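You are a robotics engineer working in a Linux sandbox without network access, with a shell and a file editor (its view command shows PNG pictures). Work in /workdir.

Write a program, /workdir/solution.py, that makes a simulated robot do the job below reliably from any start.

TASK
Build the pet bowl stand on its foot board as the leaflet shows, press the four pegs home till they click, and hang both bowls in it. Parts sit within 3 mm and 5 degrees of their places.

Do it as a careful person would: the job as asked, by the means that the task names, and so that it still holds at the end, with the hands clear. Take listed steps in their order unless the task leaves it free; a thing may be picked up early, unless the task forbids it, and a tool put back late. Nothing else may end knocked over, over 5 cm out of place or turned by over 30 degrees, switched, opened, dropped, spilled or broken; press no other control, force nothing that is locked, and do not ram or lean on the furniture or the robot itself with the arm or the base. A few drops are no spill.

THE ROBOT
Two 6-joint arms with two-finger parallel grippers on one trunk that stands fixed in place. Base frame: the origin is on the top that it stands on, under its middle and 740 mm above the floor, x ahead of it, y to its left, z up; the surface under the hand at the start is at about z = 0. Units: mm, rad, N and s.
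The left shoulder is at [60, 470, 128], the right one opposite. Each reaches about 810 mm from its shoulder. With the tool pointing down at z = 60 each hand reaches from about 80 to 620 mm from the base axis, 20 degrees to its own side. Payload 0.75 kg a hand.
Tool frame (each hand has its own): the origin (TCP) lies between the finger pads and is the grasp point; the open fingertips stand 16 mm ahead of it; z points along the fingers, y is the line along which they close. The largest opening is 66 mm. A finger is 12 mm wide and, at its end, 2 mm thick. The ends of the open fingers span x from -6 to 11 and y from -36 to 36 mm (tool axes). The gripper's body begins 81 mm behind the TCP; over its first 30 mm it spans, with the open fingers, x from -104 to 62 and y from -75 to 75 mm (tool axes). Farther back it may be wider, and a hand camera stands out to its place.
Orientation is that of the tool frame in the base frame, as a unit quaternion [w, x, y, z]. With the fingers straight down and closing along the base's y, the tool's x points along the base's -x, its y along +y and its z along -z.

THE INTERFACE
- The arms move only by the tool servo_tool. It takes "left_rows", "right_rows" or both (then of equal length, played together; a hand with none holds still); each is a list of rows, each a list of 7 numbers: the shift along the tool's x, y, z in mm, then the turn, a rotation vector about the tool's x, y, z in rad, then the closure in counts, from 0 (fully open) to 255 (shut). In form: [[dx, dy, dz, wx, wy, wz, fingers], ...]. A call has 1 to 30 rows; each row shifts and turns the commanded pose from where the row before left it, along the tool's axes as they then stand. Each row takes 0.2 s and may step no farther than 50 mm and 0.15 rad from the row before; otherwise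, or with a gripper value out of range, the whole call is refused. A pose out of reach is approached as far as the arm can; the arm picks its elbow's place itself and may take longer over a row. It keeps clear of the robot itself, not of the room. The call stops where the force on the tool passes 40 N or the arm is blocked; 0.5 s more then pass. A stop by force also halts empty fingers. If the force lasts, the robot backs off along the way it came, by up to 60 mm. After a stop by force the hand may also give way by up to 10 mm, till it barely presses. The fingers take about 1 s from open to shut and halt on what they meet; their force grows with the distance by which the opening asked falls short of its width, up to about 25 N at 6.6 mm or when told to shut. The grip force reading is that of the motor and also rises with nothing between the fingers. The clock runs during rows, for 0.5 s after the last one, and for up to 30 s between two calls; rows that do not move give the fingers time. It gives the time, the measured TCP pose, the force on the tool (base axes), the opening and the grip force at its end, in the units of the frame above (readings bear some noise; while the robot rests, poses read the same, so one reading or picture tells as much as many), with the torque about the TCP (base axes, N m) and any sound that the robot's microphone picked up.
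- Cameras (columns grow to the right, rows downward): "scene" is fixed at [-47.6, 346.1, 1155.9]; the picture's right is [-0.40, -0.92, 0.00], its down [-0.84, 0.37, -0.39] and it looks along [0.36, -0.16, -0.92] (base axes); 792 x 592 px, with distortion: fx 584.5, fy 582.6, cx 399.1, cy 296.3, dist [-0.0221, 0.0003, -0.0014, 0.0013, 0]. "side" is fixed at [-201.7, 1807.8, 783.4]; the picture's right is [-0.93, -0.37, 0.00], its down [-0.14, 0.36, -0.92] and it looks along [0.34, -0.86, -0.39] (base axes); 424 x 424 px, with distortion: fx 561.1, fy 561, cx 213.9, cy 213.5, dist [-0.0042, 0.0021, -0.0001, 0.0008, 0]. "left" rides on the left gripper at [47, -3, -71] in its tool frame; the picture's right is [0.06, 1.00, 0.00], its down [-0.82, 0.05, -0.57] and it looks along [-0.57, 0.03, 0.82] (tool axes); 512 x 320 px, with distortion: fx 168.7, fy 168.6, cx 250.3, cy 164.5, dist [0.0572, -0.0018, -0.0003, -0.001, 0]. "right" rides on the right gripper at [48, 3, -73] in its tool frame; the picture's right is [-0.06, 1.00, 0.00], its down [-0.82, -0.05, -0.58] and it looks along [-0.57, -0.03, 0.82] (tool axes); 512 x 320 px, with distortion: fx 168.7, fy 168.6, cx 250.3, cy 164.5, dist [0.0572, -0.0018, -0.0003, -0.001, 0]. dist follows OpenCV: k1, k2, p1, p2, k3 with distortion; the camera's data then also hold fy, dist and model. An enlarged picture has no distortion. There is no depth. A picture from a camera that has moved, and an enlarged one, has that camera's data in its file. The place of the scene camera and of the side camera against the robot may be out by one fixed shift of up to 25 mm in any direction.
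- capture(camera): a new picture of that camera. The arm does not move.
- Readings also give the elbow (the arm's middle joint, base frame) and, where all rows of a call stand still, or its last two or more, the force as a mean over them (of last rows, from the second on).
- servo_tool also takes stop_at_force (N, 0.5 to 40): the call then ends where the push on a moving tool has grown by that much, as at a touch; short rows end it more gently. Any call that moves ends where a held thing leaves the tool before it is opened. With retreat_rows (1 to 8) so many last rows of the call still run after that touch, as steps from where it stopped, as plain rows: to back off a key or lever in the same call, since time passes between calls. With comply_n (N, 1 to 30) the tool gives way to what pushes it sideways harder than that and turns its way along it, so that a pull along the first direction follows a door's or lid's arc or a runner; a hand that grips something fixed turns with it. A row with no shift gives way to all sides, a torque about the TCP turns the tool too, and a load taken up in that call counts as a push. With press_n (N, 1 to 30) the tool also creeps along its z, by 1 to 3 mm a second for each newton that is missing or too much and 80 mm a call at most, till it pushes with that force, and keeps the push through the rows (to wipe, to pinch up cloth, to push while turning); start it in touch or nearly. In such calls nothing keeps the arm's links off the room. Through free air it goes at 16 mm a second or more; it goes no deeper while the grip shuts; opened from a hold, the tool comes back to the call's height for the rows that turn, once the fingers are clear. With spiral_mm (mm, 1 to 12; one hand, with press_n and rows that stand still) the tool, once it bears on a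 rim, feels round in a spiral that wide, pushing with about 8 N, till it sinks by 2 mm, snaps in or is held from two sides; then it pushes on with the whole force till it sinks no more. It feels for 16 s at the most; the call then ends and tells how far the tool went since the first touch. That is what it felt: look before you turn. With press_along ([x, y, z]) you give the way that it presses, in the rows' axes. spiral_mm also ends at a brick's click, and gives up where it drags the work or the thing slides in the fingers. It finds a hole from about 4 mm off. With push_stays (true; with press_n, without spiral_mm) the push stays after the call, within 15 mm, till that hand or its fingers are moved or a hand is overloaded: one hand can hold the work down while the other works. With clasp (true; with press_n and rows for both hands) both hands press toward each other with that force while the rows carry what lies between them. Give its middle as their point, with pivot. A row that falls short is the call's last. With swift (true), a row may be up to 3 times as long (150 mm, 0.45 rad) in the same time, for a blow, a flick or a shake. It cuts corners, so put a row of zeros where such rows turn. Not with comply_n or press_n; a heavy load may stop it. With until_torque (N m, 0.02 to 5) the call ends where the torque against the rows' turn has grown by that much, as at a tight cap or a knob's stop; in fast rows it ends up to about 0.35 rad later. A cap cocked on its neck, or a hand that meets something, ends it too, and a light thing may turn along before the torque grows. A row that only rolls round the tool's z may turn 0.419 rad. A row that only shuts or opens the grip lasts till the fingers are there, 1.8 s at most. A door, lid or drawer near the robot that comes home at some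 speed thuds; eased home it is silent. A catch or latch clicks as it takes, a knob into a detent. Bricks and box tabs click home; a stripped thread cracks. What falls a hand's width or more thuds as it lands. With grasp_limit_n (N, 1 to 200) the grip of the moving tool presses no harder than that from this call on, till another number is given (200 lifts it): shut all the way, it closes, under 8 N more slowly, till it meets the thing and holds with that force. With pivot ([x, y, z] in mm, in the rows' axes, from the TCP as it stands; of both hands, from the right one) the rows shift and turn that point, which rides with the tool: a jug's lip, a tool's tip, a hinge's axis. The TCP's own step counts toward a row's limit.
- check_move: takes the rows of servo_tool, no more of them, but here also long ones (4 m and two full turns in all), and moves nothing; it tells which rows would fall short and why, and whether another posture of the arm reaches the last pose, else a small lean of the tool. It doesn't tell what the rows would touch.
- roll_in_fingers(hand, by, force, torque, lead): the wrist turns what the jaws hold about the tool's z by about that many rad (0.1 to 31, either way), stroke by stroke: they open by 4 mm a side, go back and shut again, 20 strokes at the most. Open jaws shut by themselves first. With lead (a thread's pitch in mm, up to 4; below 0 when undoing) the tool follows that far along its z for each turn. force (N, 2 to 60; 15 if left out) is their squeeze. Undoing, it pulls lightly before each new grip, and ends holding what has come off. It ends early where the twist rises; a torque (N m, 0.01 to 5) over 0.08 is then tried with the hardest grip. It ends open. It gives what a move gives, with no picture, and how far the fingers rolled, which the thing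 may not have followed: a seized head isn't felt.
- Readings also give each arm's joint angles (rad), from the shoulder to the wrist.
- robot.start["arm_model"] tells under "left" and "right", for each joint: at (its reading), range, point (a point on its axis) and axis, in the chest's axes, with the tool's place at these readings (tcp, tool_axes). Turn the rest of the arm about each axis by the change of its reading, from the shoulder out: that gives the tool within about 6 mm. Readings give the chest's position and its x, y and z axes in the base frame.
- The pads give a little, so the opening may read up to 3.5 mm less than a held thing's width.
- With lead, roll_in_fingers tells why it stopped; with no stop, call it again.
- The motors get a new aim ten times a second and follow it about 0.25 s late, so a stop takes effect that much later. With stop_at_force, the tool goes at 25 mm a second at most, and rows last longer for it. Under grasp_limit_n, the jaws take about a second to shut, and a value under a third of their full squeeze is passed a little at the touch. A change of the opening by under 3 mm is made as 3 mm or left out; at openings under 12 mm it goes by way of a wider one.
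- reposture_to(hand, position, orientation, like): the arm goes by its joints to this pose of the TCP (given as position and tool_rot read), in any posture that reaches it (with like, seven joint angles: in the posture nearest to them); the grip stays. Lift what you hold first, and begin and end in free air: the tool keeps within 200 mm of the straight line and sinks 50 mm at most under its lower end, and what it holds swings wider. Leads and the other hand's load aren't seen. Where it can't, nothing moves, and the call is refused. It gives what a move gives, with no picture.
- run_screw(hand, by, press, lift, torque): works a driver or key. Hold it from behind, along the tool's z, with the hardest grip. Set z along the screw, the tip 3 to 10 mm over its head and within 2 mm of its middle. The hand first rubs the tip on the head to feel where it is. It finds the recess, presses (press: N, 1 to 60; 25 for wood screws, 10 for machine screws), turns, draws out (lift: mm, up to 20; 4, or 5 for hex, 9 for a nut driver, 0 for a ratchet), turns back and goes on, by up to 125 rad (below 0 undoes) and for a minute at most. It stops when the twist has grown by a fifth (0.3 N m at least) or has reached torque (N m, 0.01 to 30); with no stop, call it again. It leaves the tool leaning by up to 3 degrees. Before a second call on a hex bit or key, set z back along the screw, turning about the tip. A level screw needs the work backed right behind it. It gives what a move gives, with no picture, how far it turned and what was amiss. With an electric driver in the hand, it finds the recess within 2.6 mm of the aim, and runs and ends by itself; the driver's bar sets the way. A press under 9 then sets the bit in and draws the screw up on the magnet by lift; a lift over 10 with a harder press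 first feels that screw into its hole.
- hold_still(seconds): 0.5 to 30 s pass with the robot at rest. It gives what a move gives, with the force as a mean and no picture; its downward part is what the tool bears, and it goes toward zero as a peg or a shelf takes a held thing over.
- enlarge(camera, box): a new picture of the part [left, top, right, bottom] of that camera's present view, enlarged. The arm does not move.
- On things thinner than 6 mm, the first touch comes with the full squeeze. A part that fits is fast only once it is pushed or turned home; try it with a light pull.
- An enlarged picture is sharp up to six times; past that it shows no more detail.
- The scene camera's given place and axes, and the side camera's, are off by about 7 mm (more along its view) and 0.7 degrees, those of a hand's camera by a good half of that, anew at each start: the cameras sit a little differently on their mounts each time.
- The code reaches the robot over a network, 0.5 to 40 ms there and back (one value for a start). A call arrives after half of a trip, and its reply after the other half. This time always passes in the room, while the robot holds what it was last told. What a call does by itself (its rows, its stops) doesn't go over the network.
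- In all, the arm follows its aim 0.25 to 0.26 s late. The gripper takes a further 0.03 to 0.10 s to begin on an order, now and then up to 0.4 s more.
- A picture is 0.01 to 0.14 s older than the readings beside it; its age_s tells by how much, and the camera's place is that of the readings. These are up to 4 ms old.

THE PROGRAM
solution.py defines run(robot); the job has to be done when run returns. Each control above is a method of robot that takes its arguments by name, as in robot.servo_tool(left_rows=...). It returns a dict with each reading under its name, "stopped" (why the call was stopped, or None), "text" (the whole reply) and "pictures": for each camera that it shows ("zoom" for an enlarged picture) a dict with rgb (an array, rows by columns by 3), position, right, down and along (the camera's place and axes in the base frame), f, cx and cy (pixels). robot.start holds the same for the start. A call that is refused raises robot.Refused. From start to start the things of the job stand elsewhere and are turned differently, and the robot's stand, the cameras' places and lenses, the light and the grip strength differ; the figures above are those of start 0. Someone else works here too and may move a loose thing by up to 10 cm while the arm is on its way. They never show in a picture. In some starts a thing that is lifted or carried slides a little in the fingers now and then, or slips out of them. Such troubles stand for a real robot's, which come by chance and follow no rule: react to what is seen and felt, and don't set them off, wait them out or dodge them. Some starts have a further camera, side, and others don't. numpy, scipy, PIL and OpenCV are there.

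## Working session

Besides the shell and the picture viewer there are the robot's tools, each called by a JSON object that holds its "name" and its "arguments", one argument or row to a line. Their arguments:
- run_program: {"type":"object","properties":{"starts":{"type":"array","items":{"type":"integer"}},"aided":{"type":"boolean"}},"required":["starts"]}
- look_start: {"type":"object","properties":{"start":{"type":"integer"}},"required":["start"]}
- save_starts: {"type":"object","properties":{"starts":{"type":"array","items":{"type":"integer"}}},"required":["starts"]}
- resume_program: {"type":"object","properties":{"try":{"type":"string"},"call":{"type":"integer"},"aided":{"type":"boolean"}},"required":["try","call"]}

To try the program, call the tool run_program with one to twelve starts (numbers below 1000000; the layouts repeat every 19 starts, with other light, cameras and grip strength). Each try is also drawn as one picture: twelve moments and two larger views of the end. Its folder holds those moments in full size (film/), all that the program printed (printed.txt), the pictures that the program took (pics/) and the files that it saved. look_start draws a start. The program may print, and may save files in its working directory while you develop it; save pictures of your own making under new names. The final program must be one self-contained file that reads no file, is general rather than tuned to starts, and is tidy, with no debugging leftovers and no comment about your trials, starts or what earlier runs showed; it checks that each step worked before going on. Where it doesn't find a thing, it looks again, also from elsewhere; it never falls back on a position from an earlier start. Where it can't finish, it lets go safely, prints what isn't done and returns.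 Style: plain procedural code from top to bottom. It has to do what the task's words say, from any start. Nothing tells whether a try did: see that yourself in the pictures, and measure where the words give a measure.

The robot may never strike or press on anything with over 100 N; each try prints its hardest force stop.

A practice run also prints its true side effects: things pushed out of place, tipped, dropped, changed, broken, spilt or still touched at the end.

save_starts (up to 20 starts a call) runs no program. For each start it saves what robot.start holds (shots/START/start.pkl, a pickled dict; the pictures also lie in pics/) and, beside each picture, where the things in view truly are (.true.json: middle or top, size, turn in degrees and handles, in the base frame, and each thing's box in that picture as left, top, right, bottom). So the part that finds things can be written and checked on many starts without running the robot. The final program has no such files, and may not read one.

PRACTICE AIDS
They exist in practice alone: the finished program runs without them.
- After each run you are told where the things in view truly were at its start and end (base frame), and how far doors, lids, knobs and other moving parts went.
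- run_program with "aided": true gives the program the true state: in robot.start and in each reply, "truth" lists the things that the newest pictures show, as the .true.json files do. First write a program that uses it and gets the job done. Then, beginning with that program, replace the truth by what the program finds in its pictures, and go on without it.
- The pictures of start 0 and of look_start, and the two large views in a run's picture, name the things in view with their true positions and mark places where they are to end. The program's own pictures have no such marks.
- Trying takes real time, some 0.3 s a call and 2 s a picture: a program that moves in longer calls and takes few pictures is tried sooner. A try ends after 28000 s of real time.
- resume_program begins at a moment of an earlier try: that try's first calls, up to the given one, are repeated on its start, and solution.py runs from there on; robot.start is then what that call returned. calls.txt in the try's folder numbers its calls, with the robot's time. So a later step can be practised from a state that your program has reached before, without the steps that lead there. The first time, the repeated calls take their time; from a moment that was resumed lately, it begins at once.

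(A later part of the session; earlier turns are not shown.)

```bash
cd /workdir && cat src/k_skill.py
```

```text
# ---------------------------------------------------------------- taking hold, passing on and letting go

def in_grip(name, shift, turn):
    """A spread given along and about the axes of the tool that holds a part."""
    return spread(things[name]['T'], shift, turn, pose(PINCH))


def sight(camera, name, slack):
    """Takes a close picture of a part, to correct where it and the things around it are."""
    view = take_picture(camera, corners_of(name, 20), 4)
    seen = recheck(view, name, slack)
    if seen and camera in SIDE:
        for other in nearby(camera, 3):
            if other != name:
                observe(view, other, least=0.7)
    return seen, view


def close_in(hand, name, grasp, opening):
    """Brings the open fingers round a part, looking on the way; tells what went wrong, if anything."""
    set_fingers(hand, opening)
    goal = solve(hand, backed(locate(name) @ grasp['T'], STANDOFF), None, 0.05)
    trouble = 'out of reach' if goal is None else travel(hand, goal)
    for distance in (22, 0):
        if trouble:
            return trouble
        seen, view = sight(hand, name, spread(locate(name), (12, 12, 2), (2, 2, 8)))
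        if seen is None:
            seen, view = sight('scene', name, spread(locate(name), (12, 12, 1), (1, 1, 8)))
        if seen is False:
            return 'not there'
        if seen and distance and 'twins' in SHAPES[kind_of(name)] and settle_twin(view, name):
            return 'turned otherwise'
        trouble = slide(hand, backed(locate(name) @ grasp['T'], distance + 2), 0.4 if distance else 0.15)
    if not trouble:
        sight(hand, name, doubt(3, 3))
        settle(hand, locate(name) @ grasp['T'], PINCH, (1.5, 1.2, 2.5, 2.5))
    return trouble


def take(hand, name, grasp):
    """Shuts the fingers on a part and lets it ride with the hand; tells if they met it."""
    if abs(grip(hand, 0) - grasp['width'] + 1.5) > 4.5:
        return False
    rehang(name, hand, 0)
    loosen(name, in_grip(name, (1, 4, 1), (4, 2, 4)))
    expect(name, hand, inv(grasp['T']), spread(inv(grasp['T']), (50, 0.4, 50), (0.7, 50, 1.2), pose(PINCH)))
    things[name]['width'] = arms[hand]['width']
    return True


def back_off(hand, distance=STANDOFF):
    """Draws the open hand back along its fingers."""
    for way in (distance, distance / 2):
        trouble = slide(hand, backed(locate(hand), way), 0.3)
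        if trouble != 'out of reach':
            return trouble
    return slide(hand, raised(locate(hand), 30), 0.3)


def still_held(hand):
    """Tells if the fingers still hold their part, and marks it lost if not."""
    name = held(hand)
    if arms[hand]['width'] > min(things[name]['width'] - 4, 0.5 * things[name]['width']):
        return True
    rehang(name, None, 0)
    things[name]['lost'] = True
    return False


def see_load(hand):
    """Looks at how a part sits in the fingers, in which it may have slid and swung."""
    name = held(hand)
    loosen(name, in_grip(name, (1.5, 0.1, 1.5), (0.1, 2, 0.3)))
    return sight(hand, name, in_grip(name, (7, 0.3, 7), (1, 12, 1)))[0]


def pick(step):
    hand, name = step['hand'], step['name']
    withdraw(RESTING, [OTHER[hand]])
    trouble = close_in(hand, name, step['grasp'], step['opening'])
    if trouble == 'not there':
        things[name]['lost'] = True
    if not trouble and not take(hand, name, step['grasp']):
        grip(hand, step['opening'])
        back_off(hand)
        loosen(name, spread(locate(name), (5, 5, 0.5), (0.5, 0.5, 8)))
        trouble = 'missed'
    if trouble:
        return trouble
    trouble = slide(hand, raised(locate(hand), 50), 0.3)
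    if not still_held(hand):
        return 'slipped out'
    see_load(hand)
    return trouble


def pass_on(step):
    giver, taker, name = step['hand'], OTHER[step['hand']], held(step['hand'])
    trouble = travel(giver, solve(giver, step['at'] @ inv(things[name]['T']), None, 0.03))
    if not still_held(giver):
        return 'slipped out'
    see_load(giver)
    opening = min(66, step['grasp']['width'] + 24)
    trouble = trouble or close_in(taker, name, step['grasp'], opening)
    if not trouble and not take(taker, name, step['grasp']):
        grip(taker, opening)
        trouble = 'missed'
    if trouble:
        if gap(locate(taker), locate(name) @ step['grasp']['T'])[0] < 40:
            back_off(taker)
        return trouble
    grip(giver, min(66, arms[giver]['width'] + 24))
    back_off(giver)
    withdraw(RESTING, [giver])
    if not still_held(taker):
        return 'slipped out'
    see_load(taker)
    return None


def let_go(hand, opening, parent):
    """Takes the push off a part, opens the fingers and backs off."""
    name, q = held(hand), arms[hand]['q']
    play({hand: [q + lag(hand, q, np.zeros(6))] * 2})
    rehang(name, parent, 0)
    grip(hand, opening)
    back_off(hand)
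    return name


def put_down(step):
    hand, name = step['hand'], held(step['hand'])
    withdraw(RESTING, [OTHER[hand]])
    tool_at = lambda height: raised(step['at'], height) @ inv(things[name]['T'])
    trouble = travel(hand, solve(hand, tool_at(45), None, 0.03))
    if not still_held(hand):
        return 'slipped out'
    see_load(hand)
    trouble = trouble or slide(hand, tool_at(4), 0.2)
    if trouble:
        return trouble
    settle(hand, tool_at(3), PINCH, (6, 1.5, 2, 10), 3)
    dip(hand, PINCH, locate(name)[2, 3] - step['at'][2, 3] + 1)
    let_go(hand, step['opening'], None)
    loosen(name, spread(locate(name), (2, 2, 2), (3, 3, 4)))
    rest = pose(locate(name)[:3, 3] * [1, 1, 0] + step['at'][2, 3] * EZ, step['at'][:3, :3])
    expect(name, None, rest, spread(rest, (1e3, 1e3, 0.3), (0.5, 0.5, 1e3)))
    if sight(hand, name, spread(rest, (10, 10, 1), (1, 1, 15)))[0] is False:
        things[name]['lost'] = True
    return None


# ---------------------------------------------------------------- fitting a part into its seat

def dip(hand, point, distance):
    """Lowers a point of the tool by the shoulder alone, so that the other joints stay stuck where they are."""
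    q = arms[hand]['q']
    start = ik(hand, arms[hand]['aim'], q)
    aim = start.copy()
    aim[1] = max(start[1] + 0.002, q[1] - distance / jacobian(hand, joints(hand), point)[2, 1] + lag(hand, q, np.ones(6))[1])
    return play({hand: [start + share * (aim - start) for share in (0.5, 0.8, 1, 1)]})


def bear_down(hand, T, point, force, rows=4):
    """Commands the tool to T and so much farther that, held up there, it pushes straight down with this force."""
    q, start = solve(hand, T, joints(hand), 0.0), ik(hand, arms[hand]['aim'], arms[hand]['q'])
    if q is None:
        return 'out of reach'
    J = jacobian(hand, q, point)
    ways = np.sign(np.linalg.solve(J, [0, 0, -1, 0, 0, 0]) * [0, 1, 1, 0, 1, 0])
    aim = q - arms[hand]['offsets'] + lag(hand, q, ways) - force * J[2] / STIFFNESS / 1000
    return play({hand: [start + (aim - start) * min(1.0, (k + 1) / rows) for k in range(rows + 1)]})


def push_of(hand):
    return state['reply'][hand + '_contact_force'][2]


def feet_of(kind):
    """The points of a part that have to find their way down."""
    x, _, z = SHAPES[kind]['half']
    level = [(3 - x, 0), (x - 3, 0)] if 'rail' in kind else CORNERS if kind == 'top' else [(0, 0)]
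    return np.c_[level, np.full(len(level), -z)]


def misfit(name, index):
    """How far each foot of a part is from where it belongs, along the seat's axes."""
    return np.array([apply(inv(seat_pose(index, foot)) @ locate(name), foot) - foot for foot in feet_of(kind_of(name))])


def proud(name, index):
    return misfit(name, index)[:, 2]


def over_seat(name, index, height, aside=(0, 0), foot=None, rise=0.0):
    """The tool pose that holds a part so high above its seat; or one foot of a rail, with the other end higher by rise."""
    lean = np.eye(4) if foot is None else pose(foot, rot(EY * rise / (2 * foot[0]))) @ pose(-foot)
    return seat_pose(index, foot) @ pose((*aside, height)) @ lean @ inv(things[name]['T'])


def watch(hand, name, index, busy):
    """Takes an empty hand to where its camera sees a seat from the side, past the solids of the busy arm; tells if it could."""
    rng, seat, feet, lens = np.random.default_rng(0), seat_pose(index), feet_of(kind_of(name)), state['lens'][hand]
    walls, blinds = walls_of(room_bodies()), walls_of(room_bodies([name]) + busy)
    points = apply(seat, np.vstack([feet * [share, share, 1] + EZ * (SEATS[index]['depth'] + up) for share in (1, 0.6) for up in (3, 16)]))
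    target, mount, found, best = points.mean(0), things[hand + ' camera']['T'], [], None
    for turn, slope, distance, u, v in rng.uniform((-1.9, 0.3, 200, -1.0, -0.6), (1.9, 0.9, 600, 1.0, 0.2), (1500, 5)):
        back = unit(rot(EZ * turn) @ unit((SHOULDER[hand] - target) * [1, 1, 0]) + EZ * slope)
        eye = facing(target + back * distance, -back, rng.normal(size=3)) @ inv(facing((0, 0, 0), (u, v, 1), EY))
        q = solve(hand, eye @ inv(mount), None, 0.15)
        if q is not None:
            endwise = len(feet) == 2 and (back @ seat[:3, 0]) ** 2
            found.append((distance / 300 + 2 * endwise + 0.3 * u * u + strain(q) + 0.3 * np.abs(q - joints(hand)).max(), q, eye))
    for cost, q, eye in sorted(found, key=lambda f: f[0])[:80]:
        if best is None or cost < best[0]:
            own = walls_of(hand_bodies(eye @ inv(mount), arms[hand]['width'])[:8], 3)
            seen = in_picture(lens, project(dict(lens, T=eye), points), 20) & ~screened(np.concatenate([blinds, own]), points, eye[:3, 3])
            cost += 4 * (1 - seen.mean())
            if seen.mean() > 0.4 and (best is None or cost < best[0]) and room_at(hand, q, walls) > 35 and room_at(hand, q, walls_of(busy), enough=70) >= 70:
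                best = cost, q
    return best is not None and not travel(hand, best[1])


def dragged(other, name):
    """Tells if a held rail reaches into another part, which then gives way to it."""
    return things[name]['parent'] in SIDE and 'rail' in kind_of(name) and clearance(part_bodies(name), walls_of(part_bodies(other))) < -1


def see_fit(name, index, cameras):
    """Looks at a part and its seat together, with each camera that faces them.

    Tells if the part was seen, and what share of the looks at the stand found it in its place."""
    mouth = [apply(locate('board'), p) + EZ * (SEATS[index]['depth'] - SHAPES[kind_of(name)]['half'][2]) for _, p in SEATS[index]['mates']]
    points = np.vstack([corners_of(name, 5)] + [np.array(mouth) + 25 * way * e for way in (1, -1) for e in (EX, EY)])
    mates, verdicts = [state['seated'][m] for m, _ in SEATS[index]['mates']], []
    for camera, most in cameras:
        lens, ahead = state['lens'][camera], apply(inv(locate(camera + ' camera')), points)
        if camera in SIDE and (in_picture(lens, pixels(lens, ahead)) & (np.linalg.norm(ahead, axis=1) < 750)).mean() < 0.2:
            continue
        view = take_picture(camera, points, most)
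        for other in dict.fromkeys(['board'] + mates + [name] + nearby(camera, 3) * (most == 1)):
            if other in ('board', name) or not dragged(other, name):
                verdicts.append((other, observe(view, other, least=0.65)))
    stand = [seen for other, seen in verdicts if seen is not None and other in state['seated'].values()]
    return (name, True) in verdicts, np.mean(stand or [1])


def reseat(index):
    """Forgets all about a built-in part but that it is in its seat, with the play that it has there."""
    seat, name = SEATS[index], state['seated'][index]
    if seat['kind'] == 'leg':
        hang(name, 'board', seat['T'].copy(), spread(seat['T'], (0.35, 0.35, 0.15), (0.7, 0.7, 0.8), seat['T'] @ pose(-45 * EZ)))
    elif seat['kind'] == 'top':
        loosen(name, doubt((0.8, 0.8, 0.1), (0.05, 0.05, 0.3)))
    else:
        turn = np.degrees(1 / np.array(SHAPES[seat['kind']]['half']))
        hang(name, 'board', seat['T'].copy(), doubt((1.2, 1.2, 0.2), (0.2 * turn[1], 0.2 * turn[0], min(turn[0], 1.0))))


def shaken(hand, index, shift):
    """Allows for what a touch may have moved."""
    loosen(hand, WOBBLE)
    loosen('board', spread(locate('board'), (shift, shift, 0), (0, 0, shift / 3)))
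    for mate in {m for m, _ in SEATS[index]['mates']} - {0}:
        reseat(mate)


def feel_in(hand, width, force):
    """Presses straight down and feels round for the opening, then takes the push off."""
    row = [0, 0, 0, 0, 0, 0, arms[hand]['closure']]
    note_reply(state['robot'].servo_tool(**{hand + '_rows': [row] * 2}, press_n=force, spiral_mm=width,
                                         press_along=(-locate(hand)[2, :3]).tolist()))
    reset_command(hand)


def line_up(hand, name, index, goal, foot):
    """Holds a foot of a part just above where goal() puts it, so that a dip brings it there; tells if it could."""
    length = SHAPES[kind_of(name)]['half'][0]
    within = (0.6, 1.3, min(1.5, np.degrees(1.5 / length)), min(1.5, np.degrees(1.0 / length)))
    for cameras in ([(OTHER[hand], 6), (hand, 1), ('scene', 6)], [(OTHER[hand], 6), (hand, 4)]):
        see_fit(name, index, cameras)
        q, point = solve(hand, goal(), joints(hand), 0.0), apply(things[name]['T'], foot)
        if q is None:
            return False
        q[1] -= 3.5 / max(120, -jacobian(hand, q, point)[2, 1])
        settle(hand, things[hand + ' base']['T'] @ fk(hand, q) @ things[hand]['T'], point, within)
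    return True


def held_up(hand, name, index):
    """After a move down, tells which feet have been held up, so that they swung in the fingers."""
    before = proud(name, index)
    for slip, turn in ((0.7, 4), (3, 10)):
        loosen(name, in_grip(name, (slip, 0.1, slip), (0.1, turn, 0.3)))
        if see_fit(name, index, [(OTHER[hand], 6), (hand, 1)])[0]:
            break
    swing = proud(name, index) - before
    return swing - swing.mean() > 1.5


def feet_out(hand, name, index):
    """After a move down, tells which feet have not gone in, and if one is stuck."""
    stuck = held_up(hand, name, index)
    return proud(name, index) > SEATS[index]['depth'] - np.where(stuck, 6, 2.6), stuck.any()


def lower(hand, name, index, height):
    """Lets a part down in its seat, step by step, till it is at a height or sinks no more; tells which feet are out."""
    stalls, out = 0, np.zeros(len(proud(name, index)), bool)
    while stalls < 3 and not out.any() and proud(name, index).mean() > height + 1.0:
        before = proud(name, index).mean()
        if slide(hand, over_seat(name, index, max(height - 1 - stalls, before - 9)), 0.1, free=False):
            break
        pushes = push_of(hand) > 12
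        out, stuck = feet_out(hand, name, index)
        stalls += (proud(name, index).mean() > before - 1) + 2 * pushes + 3 * stuck
    return out


def insert(hand, name, index):
    """From above its seat, lines a leg or a peg up and lowers it in; tells what went wrong, if anything."""
    kind, depth, height = kind_of(name), SEATS[index]['depth'], LET_GO_ABOVE.get(kind_of(name), 0)
    rng, foot = np.random.default_rng(len(state['mishaps'])), feet_of(kind)[0]
    for attempt in range(6):
        aside = rng.normal(0, 0.5, 2) * (attempt > 0)
        trouble = slide(hand, over_seat(name, index, depth + 6, aside), 0.15, free=not attempt)
        if not still_held(hand):
            return 'slipped out'
        if trouble or not line_up(hand, name, index, lambda: over_seat(name, index, depth, aside), foot):
            return trouble or 'out of reach'
        point = apply(things[name]['T'], foot)
        for _ in range(2):
            if proud(name, index)[0] > depth - 2.8:
                dip(hand, point, proud(name, index)[0] - depth + 4.5)
        if feet_out(hand, name, index)[0].any():
            feel_in(hand, 5, 6)
            if not still_held(hand):
                return 'slipped out'
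            shaken(hand, index, 2)
            see_load(hand)
            see_fit(name, index, [(OTHER[hand], 6), (hand, 1), ('scene', 6)])
        if proud(name, index)[0] < depth - 2.6:
            lower(hand, name, index, height)
            if proud(name, index)[0] < height + 5:
                return None
        shaken(hand, index, 0.5)
    return 'does not go in'


def insert_rail(hand, name, index):
    """Puts a rail into its two slots aslant, one end after the other, each with its shoulder held clear.

    A dip lowers the end farther from the arm's shoulder more, so that end waits higher and goes in last."""
    depth, feet = SEATS[index]['depth'], feet_of(kind_of(name))
    out, misses, clear = np.ones(2, bool), [0, 0], 1.2 if kind_of(name) == 'cross rail' else 1.7
    for _ in range(14):
        levers = np.maximum(120, [-jacobian(hand, joints(hand), apply(things[name]['T'], foot))[2, 1] for foot in feet])
        out |= levers > 1.5 * levers[out].min()
        end = levers.argmin() if out.all() else out.argmax()
        ratio = levers[1 - end] / levers[end]
        rise = 3.5 + 5.5 * ratio if out.all() else -max(9, 4 + 4.8 * ratio)
        aside = -np.sign(feet[end, 0]) * clear, (0, 0.6, -0.6, 1.4, -1.4, 0, 2.3, -2.3)[misses[end] % 8]
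        goal = lambda height=depth: over_seat(name, index, height, aside, feet[end], rise)
        trouble = 'swung in the fingers' if tilt_of(goal()) > 55 else slide(hand, goal(depth + 4), 0.15, free=False)
        if not still_held(hand):
            return 'slipped out'
        if trouble or not line_up(hand, name, index, goal, feet[end]):
            return trouble or 'out of reach'
        for _ in range(2):
            if proud(name, index)[end] > depth - 3.5 and push_of(hand) < 10:
                dip(hand, apply(things[name]['T'], feet[end]), proud(name, index)[end] - depth + 5)
        out = feet_out(hand, name, index)[0]
        misses[end] += out[end]
        if not out.any():
            out = lower(hand, name, index, 2)
            if not out.any():
                return None
        if out[end]:
            shaken(hand, index, 0.3)
    return 'does not go in'


def lay_on(hand, name, index):
    """Lines the top or a bowl up just above where it is to rest, and lets it down."""
    height, feet = LET_GO_ABOVE.get(kind_of(name), 0), feet_of(kind_of(name))
    for attempt in range(3):
        trouble = slide(hand, over_seat(name, index, height + 6), 0.15, free=not attempt)
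        if not still_held(hand):
            return 'slipped out'
        if trouble or not line_up(hand, name, index, lambda: over_seat(name, index, height + 0.5), feet.mean(0)):
            return trouble or 'out of reach'
        if proud(name, index).min() > height + 1:
            dip(hand, apply(things[name]['T'], feet.mean(0)), proud(name, index).min() - height - 0.3)
        if (np.abs(misfit(name, index)[:, :2]) < 0.5 * np.array(LEEWAY[kind_of(name)])).all():
            break
    return None


def pressing_pose(hand, target):
    """The best posture, with its cost, in which a hand's shut fingertips stand on a point; they lean only as far as the reach needs."""
    out, walls, found = unit((target - SHOULDER[hand]) * [1, 1, 0]), walls_of(room_bodies()), []
    for lean, roll in itertools.product((0, 8, 16, 24, 31, 38), range(0, 360, 45)):
        T = facing(target, out * np.tan(np.radians(lean)) - EZ, np.cross(EZ, out)) @ turned(EZ, roll)
        tip = FINGERTIP - EX * np.clip(30 * T[2, 0], -3.5, 3.5)
        low, high = (solve(hand, raised(T @ pose(-tip), up)) for up in (0, 40))
        if low is not None and high is not None:
            found.append(((lean / 25) ** 2 + strain(high) + 0.1 * np.abs(high - joints(hand)).max(), hand, T @ pose(-tip), tip))
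    clear = (f for f in sorted(found, key=lambda f: f[0]) if room_at(hand, solve(hand, raised(f[2], 8)), walls, 0) > 4)
    return next(clear, (np.inf, None, None, None))


def clicked():
    return 'click' in state['reply']['text'].lower()


def press(hand, name, index):
    """Presses straight down on the highest foot of a part with shut fingertips, harder each time, till it is home.

    Tells which hand did it and if there was a click."""
    kind, end = kind_of(name), proud(name, index).argmax()
    x, _, z = feet_of(kind)[end]
    point = np.array([np.sign(x) * (abs(x) - 20), 0, -z]) + (10, -10, 0) * np.array(kind == 'leg')
    aimed = apply(locate(name), point)
    _, presser, T, tip = min((pressing_pose(h, aimed) for h in SIDE), key=lambda option: option[0] + 0.4 * (option[1] != hand))
    if presser is None:
        return hand, False
    if room_at(presser, solve(presser, T), walls_of(arm_bodies(OTHER[presser])), 0, enough=70) < 70:
        withdraw(RESTING, [OTHER[presser]])
    goal, click = lambda height: pose(apply(locate(name), point) - aimed + EZ * height) @ T, False
    if travel(presser, solve(presser, raised(T, 40))):
        return hand, False
    see_fit(name, index, [(presser, 1)])
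    grip(presser, 0)
    if not slide(presser, goal(6), 0.15):
        see_fit(name, index, [(presser, 1)])
        settle(presser, goal(3), tip, (1.0, 1.5, 3, 10))
        dip(presser, tip, 4)
        for force in PUSHES[kind]:
            stopped = bear_down(presser, goal(-proud(name, index)[end]), tip, force)
            click = clicked()
            if stopped or click:
                break
    slide(presser, raised(locate(presser), 45), 0.2, free=False)
    grip(presser, 66)
    return presser, click


def inspect(hand, name, index):
    """With the hand off it, finds how a part has come to rest in its seat; tells if it showed there."""
    half, depth, high = np.array(SHAPES[kind_of(name)]['half'][1::-1]), SEATS[index]['depth'], max(0, proud(name, index).mean())
    shaken(hand, index, 0.7)
    for play, height, fall in ((1, 0.3 * high, 1 + high / 2), (3, depth / 2, 2 + depth / 3)):
        if depth:
            hang(name, 'board', inv(locate('board')) @ raised(seat_pose(index), height), 0)
        loosen(name, doubt((play, play, fall), np.minimum(np.degrees(np.r_[fall / half, play / half[1]]), (1.5 * play, 5 * play, 2 * play))))
        seen = see_fit(name, index, [(OTHER[hand], 6), (hand, 1), ('scene', 6)])[0]
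        cov = relative(name, 'board')[2]
        if (not seen or np.sqrt(cov[2, 2] + cov[4, 4] * half[1] ** 2) > 0.9) and watch(hand, name, index, arm_bodies(OTHER[hand])):
            seen |= see_fit(name, index, [(hand, 1), (hand, 6)])[0]
        if seen:
            return True
    return False


def make_sure(hand, name, index):
    """Checks a part that has been let go in its seat, and presses it home if it stands proud; tells what is wrong, if anything."""
    kind, click = kind_of(name), False
    for attempt in range(4):
        if not inspect(hand, name, index) and not click:
            things[name]['lost'] = True
            return 'not in its seat'
        off, high = np.abs(misfit(name, index)[:, :2]).max(0), proud(name, index).max()
        if not click and ((off - 0.2 * high > LEEWAY[kind]).any() or high > max(SEATS[index]['depth'] - 3, 4)):
            return 'beside its seat'
        if click or kind not in PUSHES or (high < 1.5 and (kind != 'peg' or attempt)):
            return None
        hand, click = press(hand, name, index)
    return 'does not go home'


def place(step):
    hand, index, name = step['hand'], step['seat'], held(step['hand'])
    kind, depth = kind_of(name), SEATS[index]['depth']
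    turn_frame(name, step['turn'])
    withdraw(RESTING, [OTHER[hand]])
    trouble = travel(hand, solve(hand, over_seat(name, index, depth + 30), None, 0.03))
    if not still_held(hand):
        return 'slipped out'
    if trouble:
        return trouble
    see_load(hand)
    low = solve(hand, over_seat(name, index, depth / 2), joints(hand), 0.0)
    watch(OTHER[hand], name, index, arm_bodies(hand, low) + arm_bodies(hand))
    if see_fit(name, index, [(hand, 1), ('scene', 6), (OTHER[hand], 1)])[1] < 0.3 and step['blame'] not in state['mishaps']:
        return 'the stand is not where it was'
    trouble = (insert_rail if 'rail' in kind else insert if kind in ('leg', 'peg') else lay_on)(hand, name, index)
    if trouble:
        if held(hand):
            slide(hand, raised(locate(hand), depth + 25 - proud(name, index).min()), 0.15, free=False)
            shaken(hand, index, 1)
        return trouble
    let_go(hand, step['opening'], 'board')
    trouble = make_sure(hand, name, index)
    if trouble:
        rehang(name, None, 0)
    else:
        state['seated'][index] = name
        reseat(index)
    return trouble
```

```bash
cd /workdir && cat src/a_kin.py src/b_solid.py src/c_fit.py
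```

```text
import functools
import itertools

import cv2
import numpy as np
from scipy.spatial.transform import Rotation

# ---------------------------------------------------------------- poses (mm, 4 x 4 matrices)

EX, EY, EZ = np.eye(3)


def unit(v):
    v = np.asarray(v, float)
    return v / np.linalg.norm(v)


def rot(v):
    return cv2.Rodrigues(np.asarray(v, float))[0]


def rotvec(R):
    return Rotation.from_matrix(R[:3, :3]).as_rotvec()


def pose(p=(0, 0, 0), R=None):
    T = np.eye(4)
    T[:3, 3] = p
    if R is not None:
        T[:3, :3] = R
    return T


def turned(axis, degrees):
    return pose(R=rot(axis * np.radians(degrees)))


def facing(p, z, y):
    """The pose at p with this z axis, and its y axis as near to y as can be."""
    z = unit(z)
    x = unit(np.cross(y, z))
    return pose(p, np.column_stack([x, np.cross(z, x), z]))


def inv(T):
    return pose(-T[:3, :3].T @ T[:3, 3], T[:3, :3].T)


def apply(T, pts):
    return np.asarray(pts, float) @ T[:3, :3].T + T[:3, 3]


def wrap(a):
    return (a + np.pi) % (2 * np.pi) - np.pi


def twist(x):
    return pose(x[:3], rot(x[3:]))


def untwist(T):
    return np.r_[T[:3, 3], rotvec(T)]


def adjoint(T):
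    """Carries a small twist from T's frame to the frame that T is given in."""
    (x, y, z), A = T[:3, 3], np.zeros((6, 6))
    A[:3, :3] = A[3:, 3:] = T[:3, :3]
    A[:3, 3:] = np.array([[0, -z, y], [z, 0, -x], [-y, x, 0]]) @ T[:3, :3]
    return A


def blend(A, B, s):
    return pose(A[:3, 3] + s * (B[:3, 3] - A[:3, 3]), A[:3, :3] @ rot(s * rotvec(inv(A) @ B)))


def gap(A, B):
    """Distance (mm) and angle (degrees) between two poses."""
    c = ((A[:3, :3] * B[:3, :3]).sum() - 1) / 2
    return np.linalg.norm(A[:3, 3] - B[:3, 3]), np.degrees(np.arccos(min(max(c, -1), 1)))


def doubt(shift, turn):
    """Covariance of a twist from its spread along (mm) and about (degrees) the three axes."""
    return np.diag(np.r_[np.ones(3) * shift, np.radians(np.ones(3) * turn)] ** 2 + 1e-12)


def spread(T, shift, turn, frame=None):
    """The same in T's frame, for a spread given in another frame (by default the base's axes at T)."""
    A = adjoint(inv(T) @ (pose(T[:3, 3]) if frame is None else frame))
    return A @ doubt(shift, turn) @ A.T


# ---------------------------------------------------------------- the arms' kinematics

SHOULDER = {'left': np.array([60., 470, 128]), 'right': np.array([60., -470, 128])}
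SIDE = {'left': -1, 'right': 1}
OTHER = {'left': 'right', 'right': 'left'}
UPPER, CRANK, FORE, HAND = 305.9, 0.1959, 300.0, 199.7
Q_MIN = np.array([-3.054, -1.815, 0.035, -3.054, -1.833, -3.054])
Q_MAX = np.array([3.054, 1.222, 3.107, 3.054, 2.199, 3.054])


def link_frames(hand, q):
    """Poses of the upper arm, the forearm, the rolled forearm at the wrist, and the tool."""
    s, R1 = SIDE[hand], rot(EZ * SIDE[hand] * q[0])
    upper = pose(SHOULDER[hand], R1 @ rot(EY * (q[1] + CRANK)))
    fore = pose(upper[:3, 3] + upper[:3, 2] * UPPER, R1 @ rot(EY * (q[1] + q[2])))
    wrist = pose(fore[:3, 3] + fore[:3, 2] * FORE, fore[:3, :3] @ rot(EZ * s * q[3]))
    R6 = wrist[:3, :3] @ rot(EY * q[4]) @ rot(EZ * s * q[5])
    return upper, fore, wrist, pose(wrist[:3, 3] + R6[:, 2] * HAND, R6)


def fk(hand, q):
    return link_frames(hand, q)[3]


def jacobian(hand, q, point=(0, 0, 0)):
    """How a point of the tool shifts and the tool turns with each joint, in the base's axes."""
    (upper, fore, wrist, tool), s = link_frames(hand, q), SIDE[hand]
    points = np.array([T[:3, 3] for T in (upper, upper, fore, wrist, wrist, wrist)])
    axes = np.array([s * EZ, upper[:3, 1], fore[:3, 1], s * fore[:3, 2], wrist[:3, 1], s * tool[:3, 2]])
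    return np.vstack([np.cross(axes, apply(tool, point) - points).T, axes.T])


def ik(hand, T, near=None):
    """Joint angles for a tool pose (elbow up), or None if it is too far."""
    s = SIDE[hand]
    w = T[:3, 3] - T[:3, 2] * HAND - SHOULDER[hand]
    r, d = np.hypot(w[0], w[1]), np.linalg.norm(w)
    if d > UPPER + FORE - 0.01 or d < 20:
        return None
    turn = np.arctan2(w[1], w[0])
    bend = np.arccos((d * d - UPPER ** 2 - FORE ** 2) / (2 * UPPER * FORE))
    lean = np.arctan2(r, w[2]) - np.arctan2(FORE * np.sin(bend), UPPER + FORE * np.cos(bend))
    M = (rot(EZ * turn) @ rot(EY * (lean + bend))).T @ T[:3, :3]
    a, b, c = np.arctan2(M[1, 2], M[0, 2]), np.arccos(min(max(M[2, 2], -1), 1)), np.arctan2(M[2, 1], -M[2, 0])
    q = np.array([s * turn, lean - CRANK, bend + CRANK, s * a, b, s * c])
    if near is not None:
        if near[4] < 0:
            q[3:] = q[3] + np.pi, -b, q[5] + np.pi
        q[[0, 3, 5]] = (near + wrap(q - near))[[0, 3, 5]]
    return q


def read_pose(reply, hand):
    w, x, y, z = reply[hand + '_tool_rot']
    return pose(reply[hand + '_position'], Rotation.from_quat([x, y, z, w]).as_matrix())


def read_joints(reply, hand):
    """The joint angles of a reply, sharpened by the tool's pose, which is given more finely."""
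    q = np.delete(np.array(reply[hand + '_joint angles'], float), 2)
    T, read = fk(hand, q), read_pose(reply, hand)
    weight = np.r_[np.full(6, 1 / 3e-4), np.full(3, 1 / 0.05), np.full(3, 1 / 6e-4)]
    miss = np.r_[np.zeros(6), read[:3, 3] - T[:3, 3], rotvec(read @ inv(T))]
    return q + np.linalg.lstsq(np.vstack([np.eye(6), jacobian(hand, q)]) * weight[:, None], miss * weight, rcond=None)[0]


# ---------------------------------------------------------------- six-sided solids, for clearance and for lines of sight

def solid(low, high, step=12.0):
    """The solid between two level rectangles (x0, x1, y0, y1, z): its planes, skin points and ball."""
    corners = np.array([[[[r[i], r[2 + j], r[4]] for r in (low, high)] for j in (0, 1)] for i in (0, 1)], float)
    centre, planes = corners.mean((0, 1, 2)), []
    for axis, end in np.ndindex(3, 2):
        face = np.take(corners, end, axis)
        n = unit(np.cross(face[1, 1] - face[0, 0], face[1, 0] - face[0, 1]))
        n *= np.sign(n @ (face[0, 0] - centre))
        planes.append(np.r_[n, -n @ face[0, 0]])
    shares = [np.linspace(0, 1, int(np.linalg.norm(np.diff(corners, axis=k), axis=3).mean() / step) + 2) for k in range(3)]
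    grid = np.stack(np.meshgrid(*shares), -1).reshape(-1, 3)
    u, v, w = (np.c_[1 - s, s] for s in grid[(grid % 1 == 0).any(1)].T)
    return dict(planes=np.array(planes), skin=np.einsum('ni,nj,nk,ijkd->nd', u, v, w, corners), centre=centre,
                radius=np.linalg.norm(corners - centre, axis=3).max())


def box(x0, x1, y0, y1, z0, z1, step=12.0):
    return solid((x0, x1, y0, y1, z0), (x0, x1, y0, y1, z1), step)


def walls_of(bodies, grow=0.0):
    """The planes, in the base frame, of a list of (solid, pose)."""
    return np.array([s['planes'] @ inv(T) for s, T in bodies]).reshape(-1, 6, 4) - [0, 0, 0, grow]


def heights(walls, pts):
    return walls[..., :3] @ np.transpose(pts) + walls[..., 3:]


def clearance(bodies, walls, enough=40.0):
    """The least distance from the bodies to the walls, or enough if it is more than that."""
    centres = [apply(T, s['centre']) for s, T in bodies]
    close = heights(walls, centres).max(1) - [s['radius'] for s, _ in bodies] < enough
    return min([enough] + [heights(walls[near], apply(T, s['skin'])).max(1).min()
                           for (s, T), near in zip(bodies, close.T) if near.any()])


def screened(walls, pts, eye):
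    """Which points the walls hide from the eye."""
    if walls is None or not len(walls) or not len(pts):
        return np.zeros(len(pts), bool)
    a, b = heights(walls, pts), heights(walls, [eye])
    t = a / np.where(np.abs(a - b) < 1e-9, 1e-9, a - b)
    enter, leave = np.where(a > 0, t, 0).max(1), np.where(b > 0, t, 1).min(1)
    return ((enter < leave) & ~((a > 0) & (b > 0)).any(1)).any(0)


FINGERS = {s: [solid((a, b, *sorted((s * c, s * d)), z0), (e, f, *sorted((s * g, s * h)), z1), step)
               for a, b, c, d, z0, e, f, g, h, z1, step in ((-10.3, 13.3, 0, 13.4, -10, -0.7, 9.4, 0, 1.5, 16.3, 4.5),
                                                            (-20, 19.5, 2, 25.5, -36, -10.3, 13.3, 0, 13.4, -10, 9),
                                                            (-26, 30.5, 4, 28, -52, -20, 19.5, 2, 25.5, -36, 12),
                                                            (-26, 30.5, 5, 28, -82, -26, 30.5, 4, 28, -52, 14))] for s in (1, -1)}
PALM = [box(-24, 24, -76, 76, -106, -81, 16), box(-106, -30, -24, 24, -140, -88, 18), box(-36, 30, -34, 34, -225, -106, 22)]
HAND_CAMERA = box(22, 66, -13, 13, -94, -66)
UPPER_ARM, FOREARM = box(-75, 30, -42, 42, -20, 330, 45), box(-32, 32, -34, 34, -25, 290, 32)
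PEDESTAL = [box(-65, 65, -65, 65, -128, 35), box(-120, 120, -120, 120, -128, -112), box(-220, -60, -70, 70, -128, -60)]
BENCH_TOP, POST = box(-900, 1500, -1500, 1500, -100, 0, 2000), box(-150, 55, -55, 55, 0, 900, 2000)
NEXT_BENCH = box(60, 1500, -1500, -660, 0, 260, 2000)


def hand_bodies(T, width):
    """The hand's solids with its tool at T: the eight of the fingers first, its camera last."""
    sides = {s: T @ pose(EY * s * width / 2) for s in FINGERS}
    return [(f, sides[s]) for s in FINGERS for f in FINGERS[s]] + [(s, T) for s in PALM + [HAND_CAMERA]]


# ---------------------------------------------------------------- shapes as edge points

def edge_points(a, b, n1, n2, r, step=2.0):
    """Rows of point, direction, the two faces' normals and the rounding, along one edge."""
    a, b = np.asarray(a, float), np.asarray(b, float)
    n = max(1, int(round((np.linalg.norm(b - a) - 2 * abs(r)) / step)))
    d = unit(b - a)
    a, b = a + d * abs(r), b - d * abs(r)
    return [np.r_[a + (b - a) * (i + 0.5) / n, d, n1, n2, r] for i in range(n)]


def ring_points(centre, radius, up, out, r=0.0, step=2.0):
    """The same for a level circle; up and out (+1 or -1) give its two faces."""
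    n = max(16, int(2 * np.pi * radius / step))
    rows = []
    for a in (np.arange(n) + 0.5) * 2 * np.pi / n:
        e = np.array([np.cos(a), np.sin(a), 0])
        rows.append(np.r_[centre + radius * e, np.cross(EZ, e), up * EZ, out * e, r])
    return rows


def block_shape(solids, cuts=(), bevel=0.3, step=2.0):
    """Edge points and filled cells of boxes (x0, x1, y0, y1, z0, z1) with boxes cut out."""
    every = np.array(list(solids) + list(cuts), float).reshape(-1, 3, 2)
    marks = [np.unique(every[:, k]) for k in range(3)]
    mid = np.stack(np.meshgrid(*[(m[1:] + m[:-1]) / 2 for m in marks], indexing='ij'), -1)
    inside = [((mid > b[:, 0]) & (mid < b[:, 1])).all(-1) for b in every]
    filled = np.any(inside[:len(solids)], 0) & ~np.any(inside[len(solids):] + [np.zeros_like(inside[0])], 0)
    padded, rows, axes = np.pad(filled, 1), [], np.eye(3)
    for k in range(3):
        i, j = (k + 1) % 3, (k + 2) % 3
        grid = padded.transpose(k, i, j)
        for u, v in np.ndindex(len(marks[i]), len(marks[j])):
            four = grid[1:-1, u:u + 2, v:v + 2].reshape(-1, 4)
            code = np.where(four.sum(1) == 1, four.argmax(1), np.where(four.sum(1) == 3, 4 + four.argmin(1), -1))
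            ends = np.r_[0, np.flatnonzero(np.diff(code)) + 1, len(code)]
            for lo, hi in zip(ends, ends[1:]):
                c = code[lo]
                if c >= 0:
                    s = 1 if c < 4 else -1
                    at = marks[i][u] * axes[i] + marks[j][v] * axes[j]
                    rows += edge_points(at + marks[k][lo] * axes[k], at + marks[k][hi] * axes[k],
                                        s * (1 - c % 4 // 2 * 2) * axes[i], s * (1 - c % 2 * 2) * axes[j],
                                        bevel if c < 4 else -1e-3, step)
    boxes = []
    for u, v in np.ndindex(filled.shape[1:]):
        ends = np.flatnonzero(np.diff(np.r_[0, filled[:, u, v], 0]))
        boxes += [[marks[0][[lo, hi]], marks[1][u:u + 2], marks[2][v:v + 2]] for lo, hi in ends.reshape(-1, 2)]
    return dict(edges=np.array(rows), boxes=np.array(boxes), holes=[], rods=[])


def hidden(shape, pts, eye, behind=False):
    """Which points (in the shape's frame) the shape hides from the eye, or lies behind."""
    ray = (eye - pts) * (-3.0 if behind else 1.0)
    ray[np.abs(ray) < 1e-9] = 1e-9
    out = np.zeros(len(pts), bool)
    if len(shape['boxes']):
        t = (shape['boxes'][None] - pts[:, None, :, None]) / ray[:, None, :, None]
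        t0, t1 = np.maximum(t.min(3).max(2), 0), np.minimum(t.max(3).min(2), 1)
        hit = t1 > t0
        for x, y, radius in shape['holes']:
            free = [np.hypot(pts[:, :1] + s * ray[:, :1] - x, pts[:, 1:2] + s * ray[:, 1:2] - y) < radius for s in (t0, t1)]
            hit &= ~(free[0] & free[1])
        out |= hit.any(1)
    for radius, z0, z1 in shape['rods']:
        t = np.sort((np.array([z0, z1]) - pts[:, 2:]) / ray[:, 2:], 1).clip(0, 1)
        near = (-(pts[:, :2] * ray[:, :2]).sum(1) / (ray[:, :2] ** 2).sum(1)).clip(t[:, 0], t[:, 1])
        out |= (t[:, 1] > t[:, 0]) & (np.linalg.norm(pts[:, :2] + near[:, None] * ray[:, :2], axis=1) < radius)
    return out


def visible_edges(shape, eye, up):
    """Point, direction, outward normal, outline flag, level (1 upper, -1 lower) and rounding of the edge points that face the eye."""
    E = shape['edges']
    P, D, N1, N2, r = E[:, :3], E[:, 3:6], E[:, 6:9], E[:, 9:12], E[:, 12:]
    centre = P - r * (N1 + N2)
    ray = eye - centre
    dist = np.linalg.norm(ray, axis=1, keepdims=True)
    ray = ray / dist
    a, b = (ray * N1).sum(1), (ray * N2).sum(1)
    rod = ~N1.any(1)
    outline = rod | ((r[:, 0] >= 0) & (np.minimum(a, b) < 0))
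    side = np.cross(D, ray)
    side /= np.linalg.norm(side, axis=1, keepdims=True) + 1e-9
    side *= np.where(rod | ((side * (N1 + N2)).sum(1) > 0), 1, -1)[:, None]
    N = np.where(outline[:, None], side, (N1 + N2) * 0.7071)
    N[rod] += ray[rod] * (r / dist)[rod]
    P = centre + r * N
    keep = (rod | np.where(r[:, 0] >= 0, np.maximum(a, b) > 0.03, np.minimum(a, b) > 0.1))
    keep &= np.abs((D * ray).sum(1)) < 0.995
    keep[keep] = ~hidden(shape, P[keep] + N[keep] * (0.25 + 0.45 * r[keep] * ~rod[keep, None]), eye)
    level = ((N1 + N2) @ up * (r[:, 0] >= 0)).round() * (np.abs(D @ up) < 0.3)
    return P[keep], D[keep], side[keep], outline[keep], level[keep], r[keep, 0]


# ---------------------------------------------------------------- pictures

def as_view(pic):
    R = np.column_stack([pic['right'], pic['down'], pic['along']])
    u, _, vt = np.linalg.svd(R)
    return dict(T=pose(pic['position'], u @ vt), f=np.array([pic['f'], pic.get('fy', pic['f'])]),
                c=np.array([pic['cx'], pic['cy']]), dist=pic.get('dist'),
                rgb=cv2.GaussianBlur(pic['rgb'].astype(np.float32), (0, 0), 0.7))


def pixels(view, pts):
    """Pixels of points given in the camera's frame."""
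    xy = pts[..., :2] / np.maximum(pts[..., 2:], 1e-3)
    if view['dist'] is not None:
        k1, k2, p1, p2 = view['dist'][:4]
        x, y = xy[..., 0].clip(-2.5, 2.5), xy[..., 1].clip(-2.5, 2.5)
        rr = x * x + y * y
        g = 1 + k1 * rr + k2 * rr * rr
        xy = np.stack([x * g + 2 * p1 * x * y + p2 * (rr + 2 * x * x), y * g + p1 * (rr + 2 * y * y) + 2 * p2 * x * y], -1)
    return xy * view['f'] + view['c']


def project(view, pts):
    return pixels(view, apply(inv(view['T']), pts))


def in_picture(view, uv, margin=2):
    h, w = view['rgb'].shape[:2]
    return (uv[..., 0] > margin) & (uv[..., 0] < w - 1 - margin) & (uv[..., 1] > margin) & (uv[..., 1] < h - 1 - margin)


def sample(img, uv):
    uv = np.asarray(uv, np.float32)
    flat = uv.reshape(len(uv), -1, 2)
    out = cv2.remap(img, flat[..., 0], flat[..., 1], cv2.INTER_LINEAR, borderMode=cv2.BORDER_REPLICATE)
    return out.reshape(uv.shape[:-1] + img.shape[2:])
```

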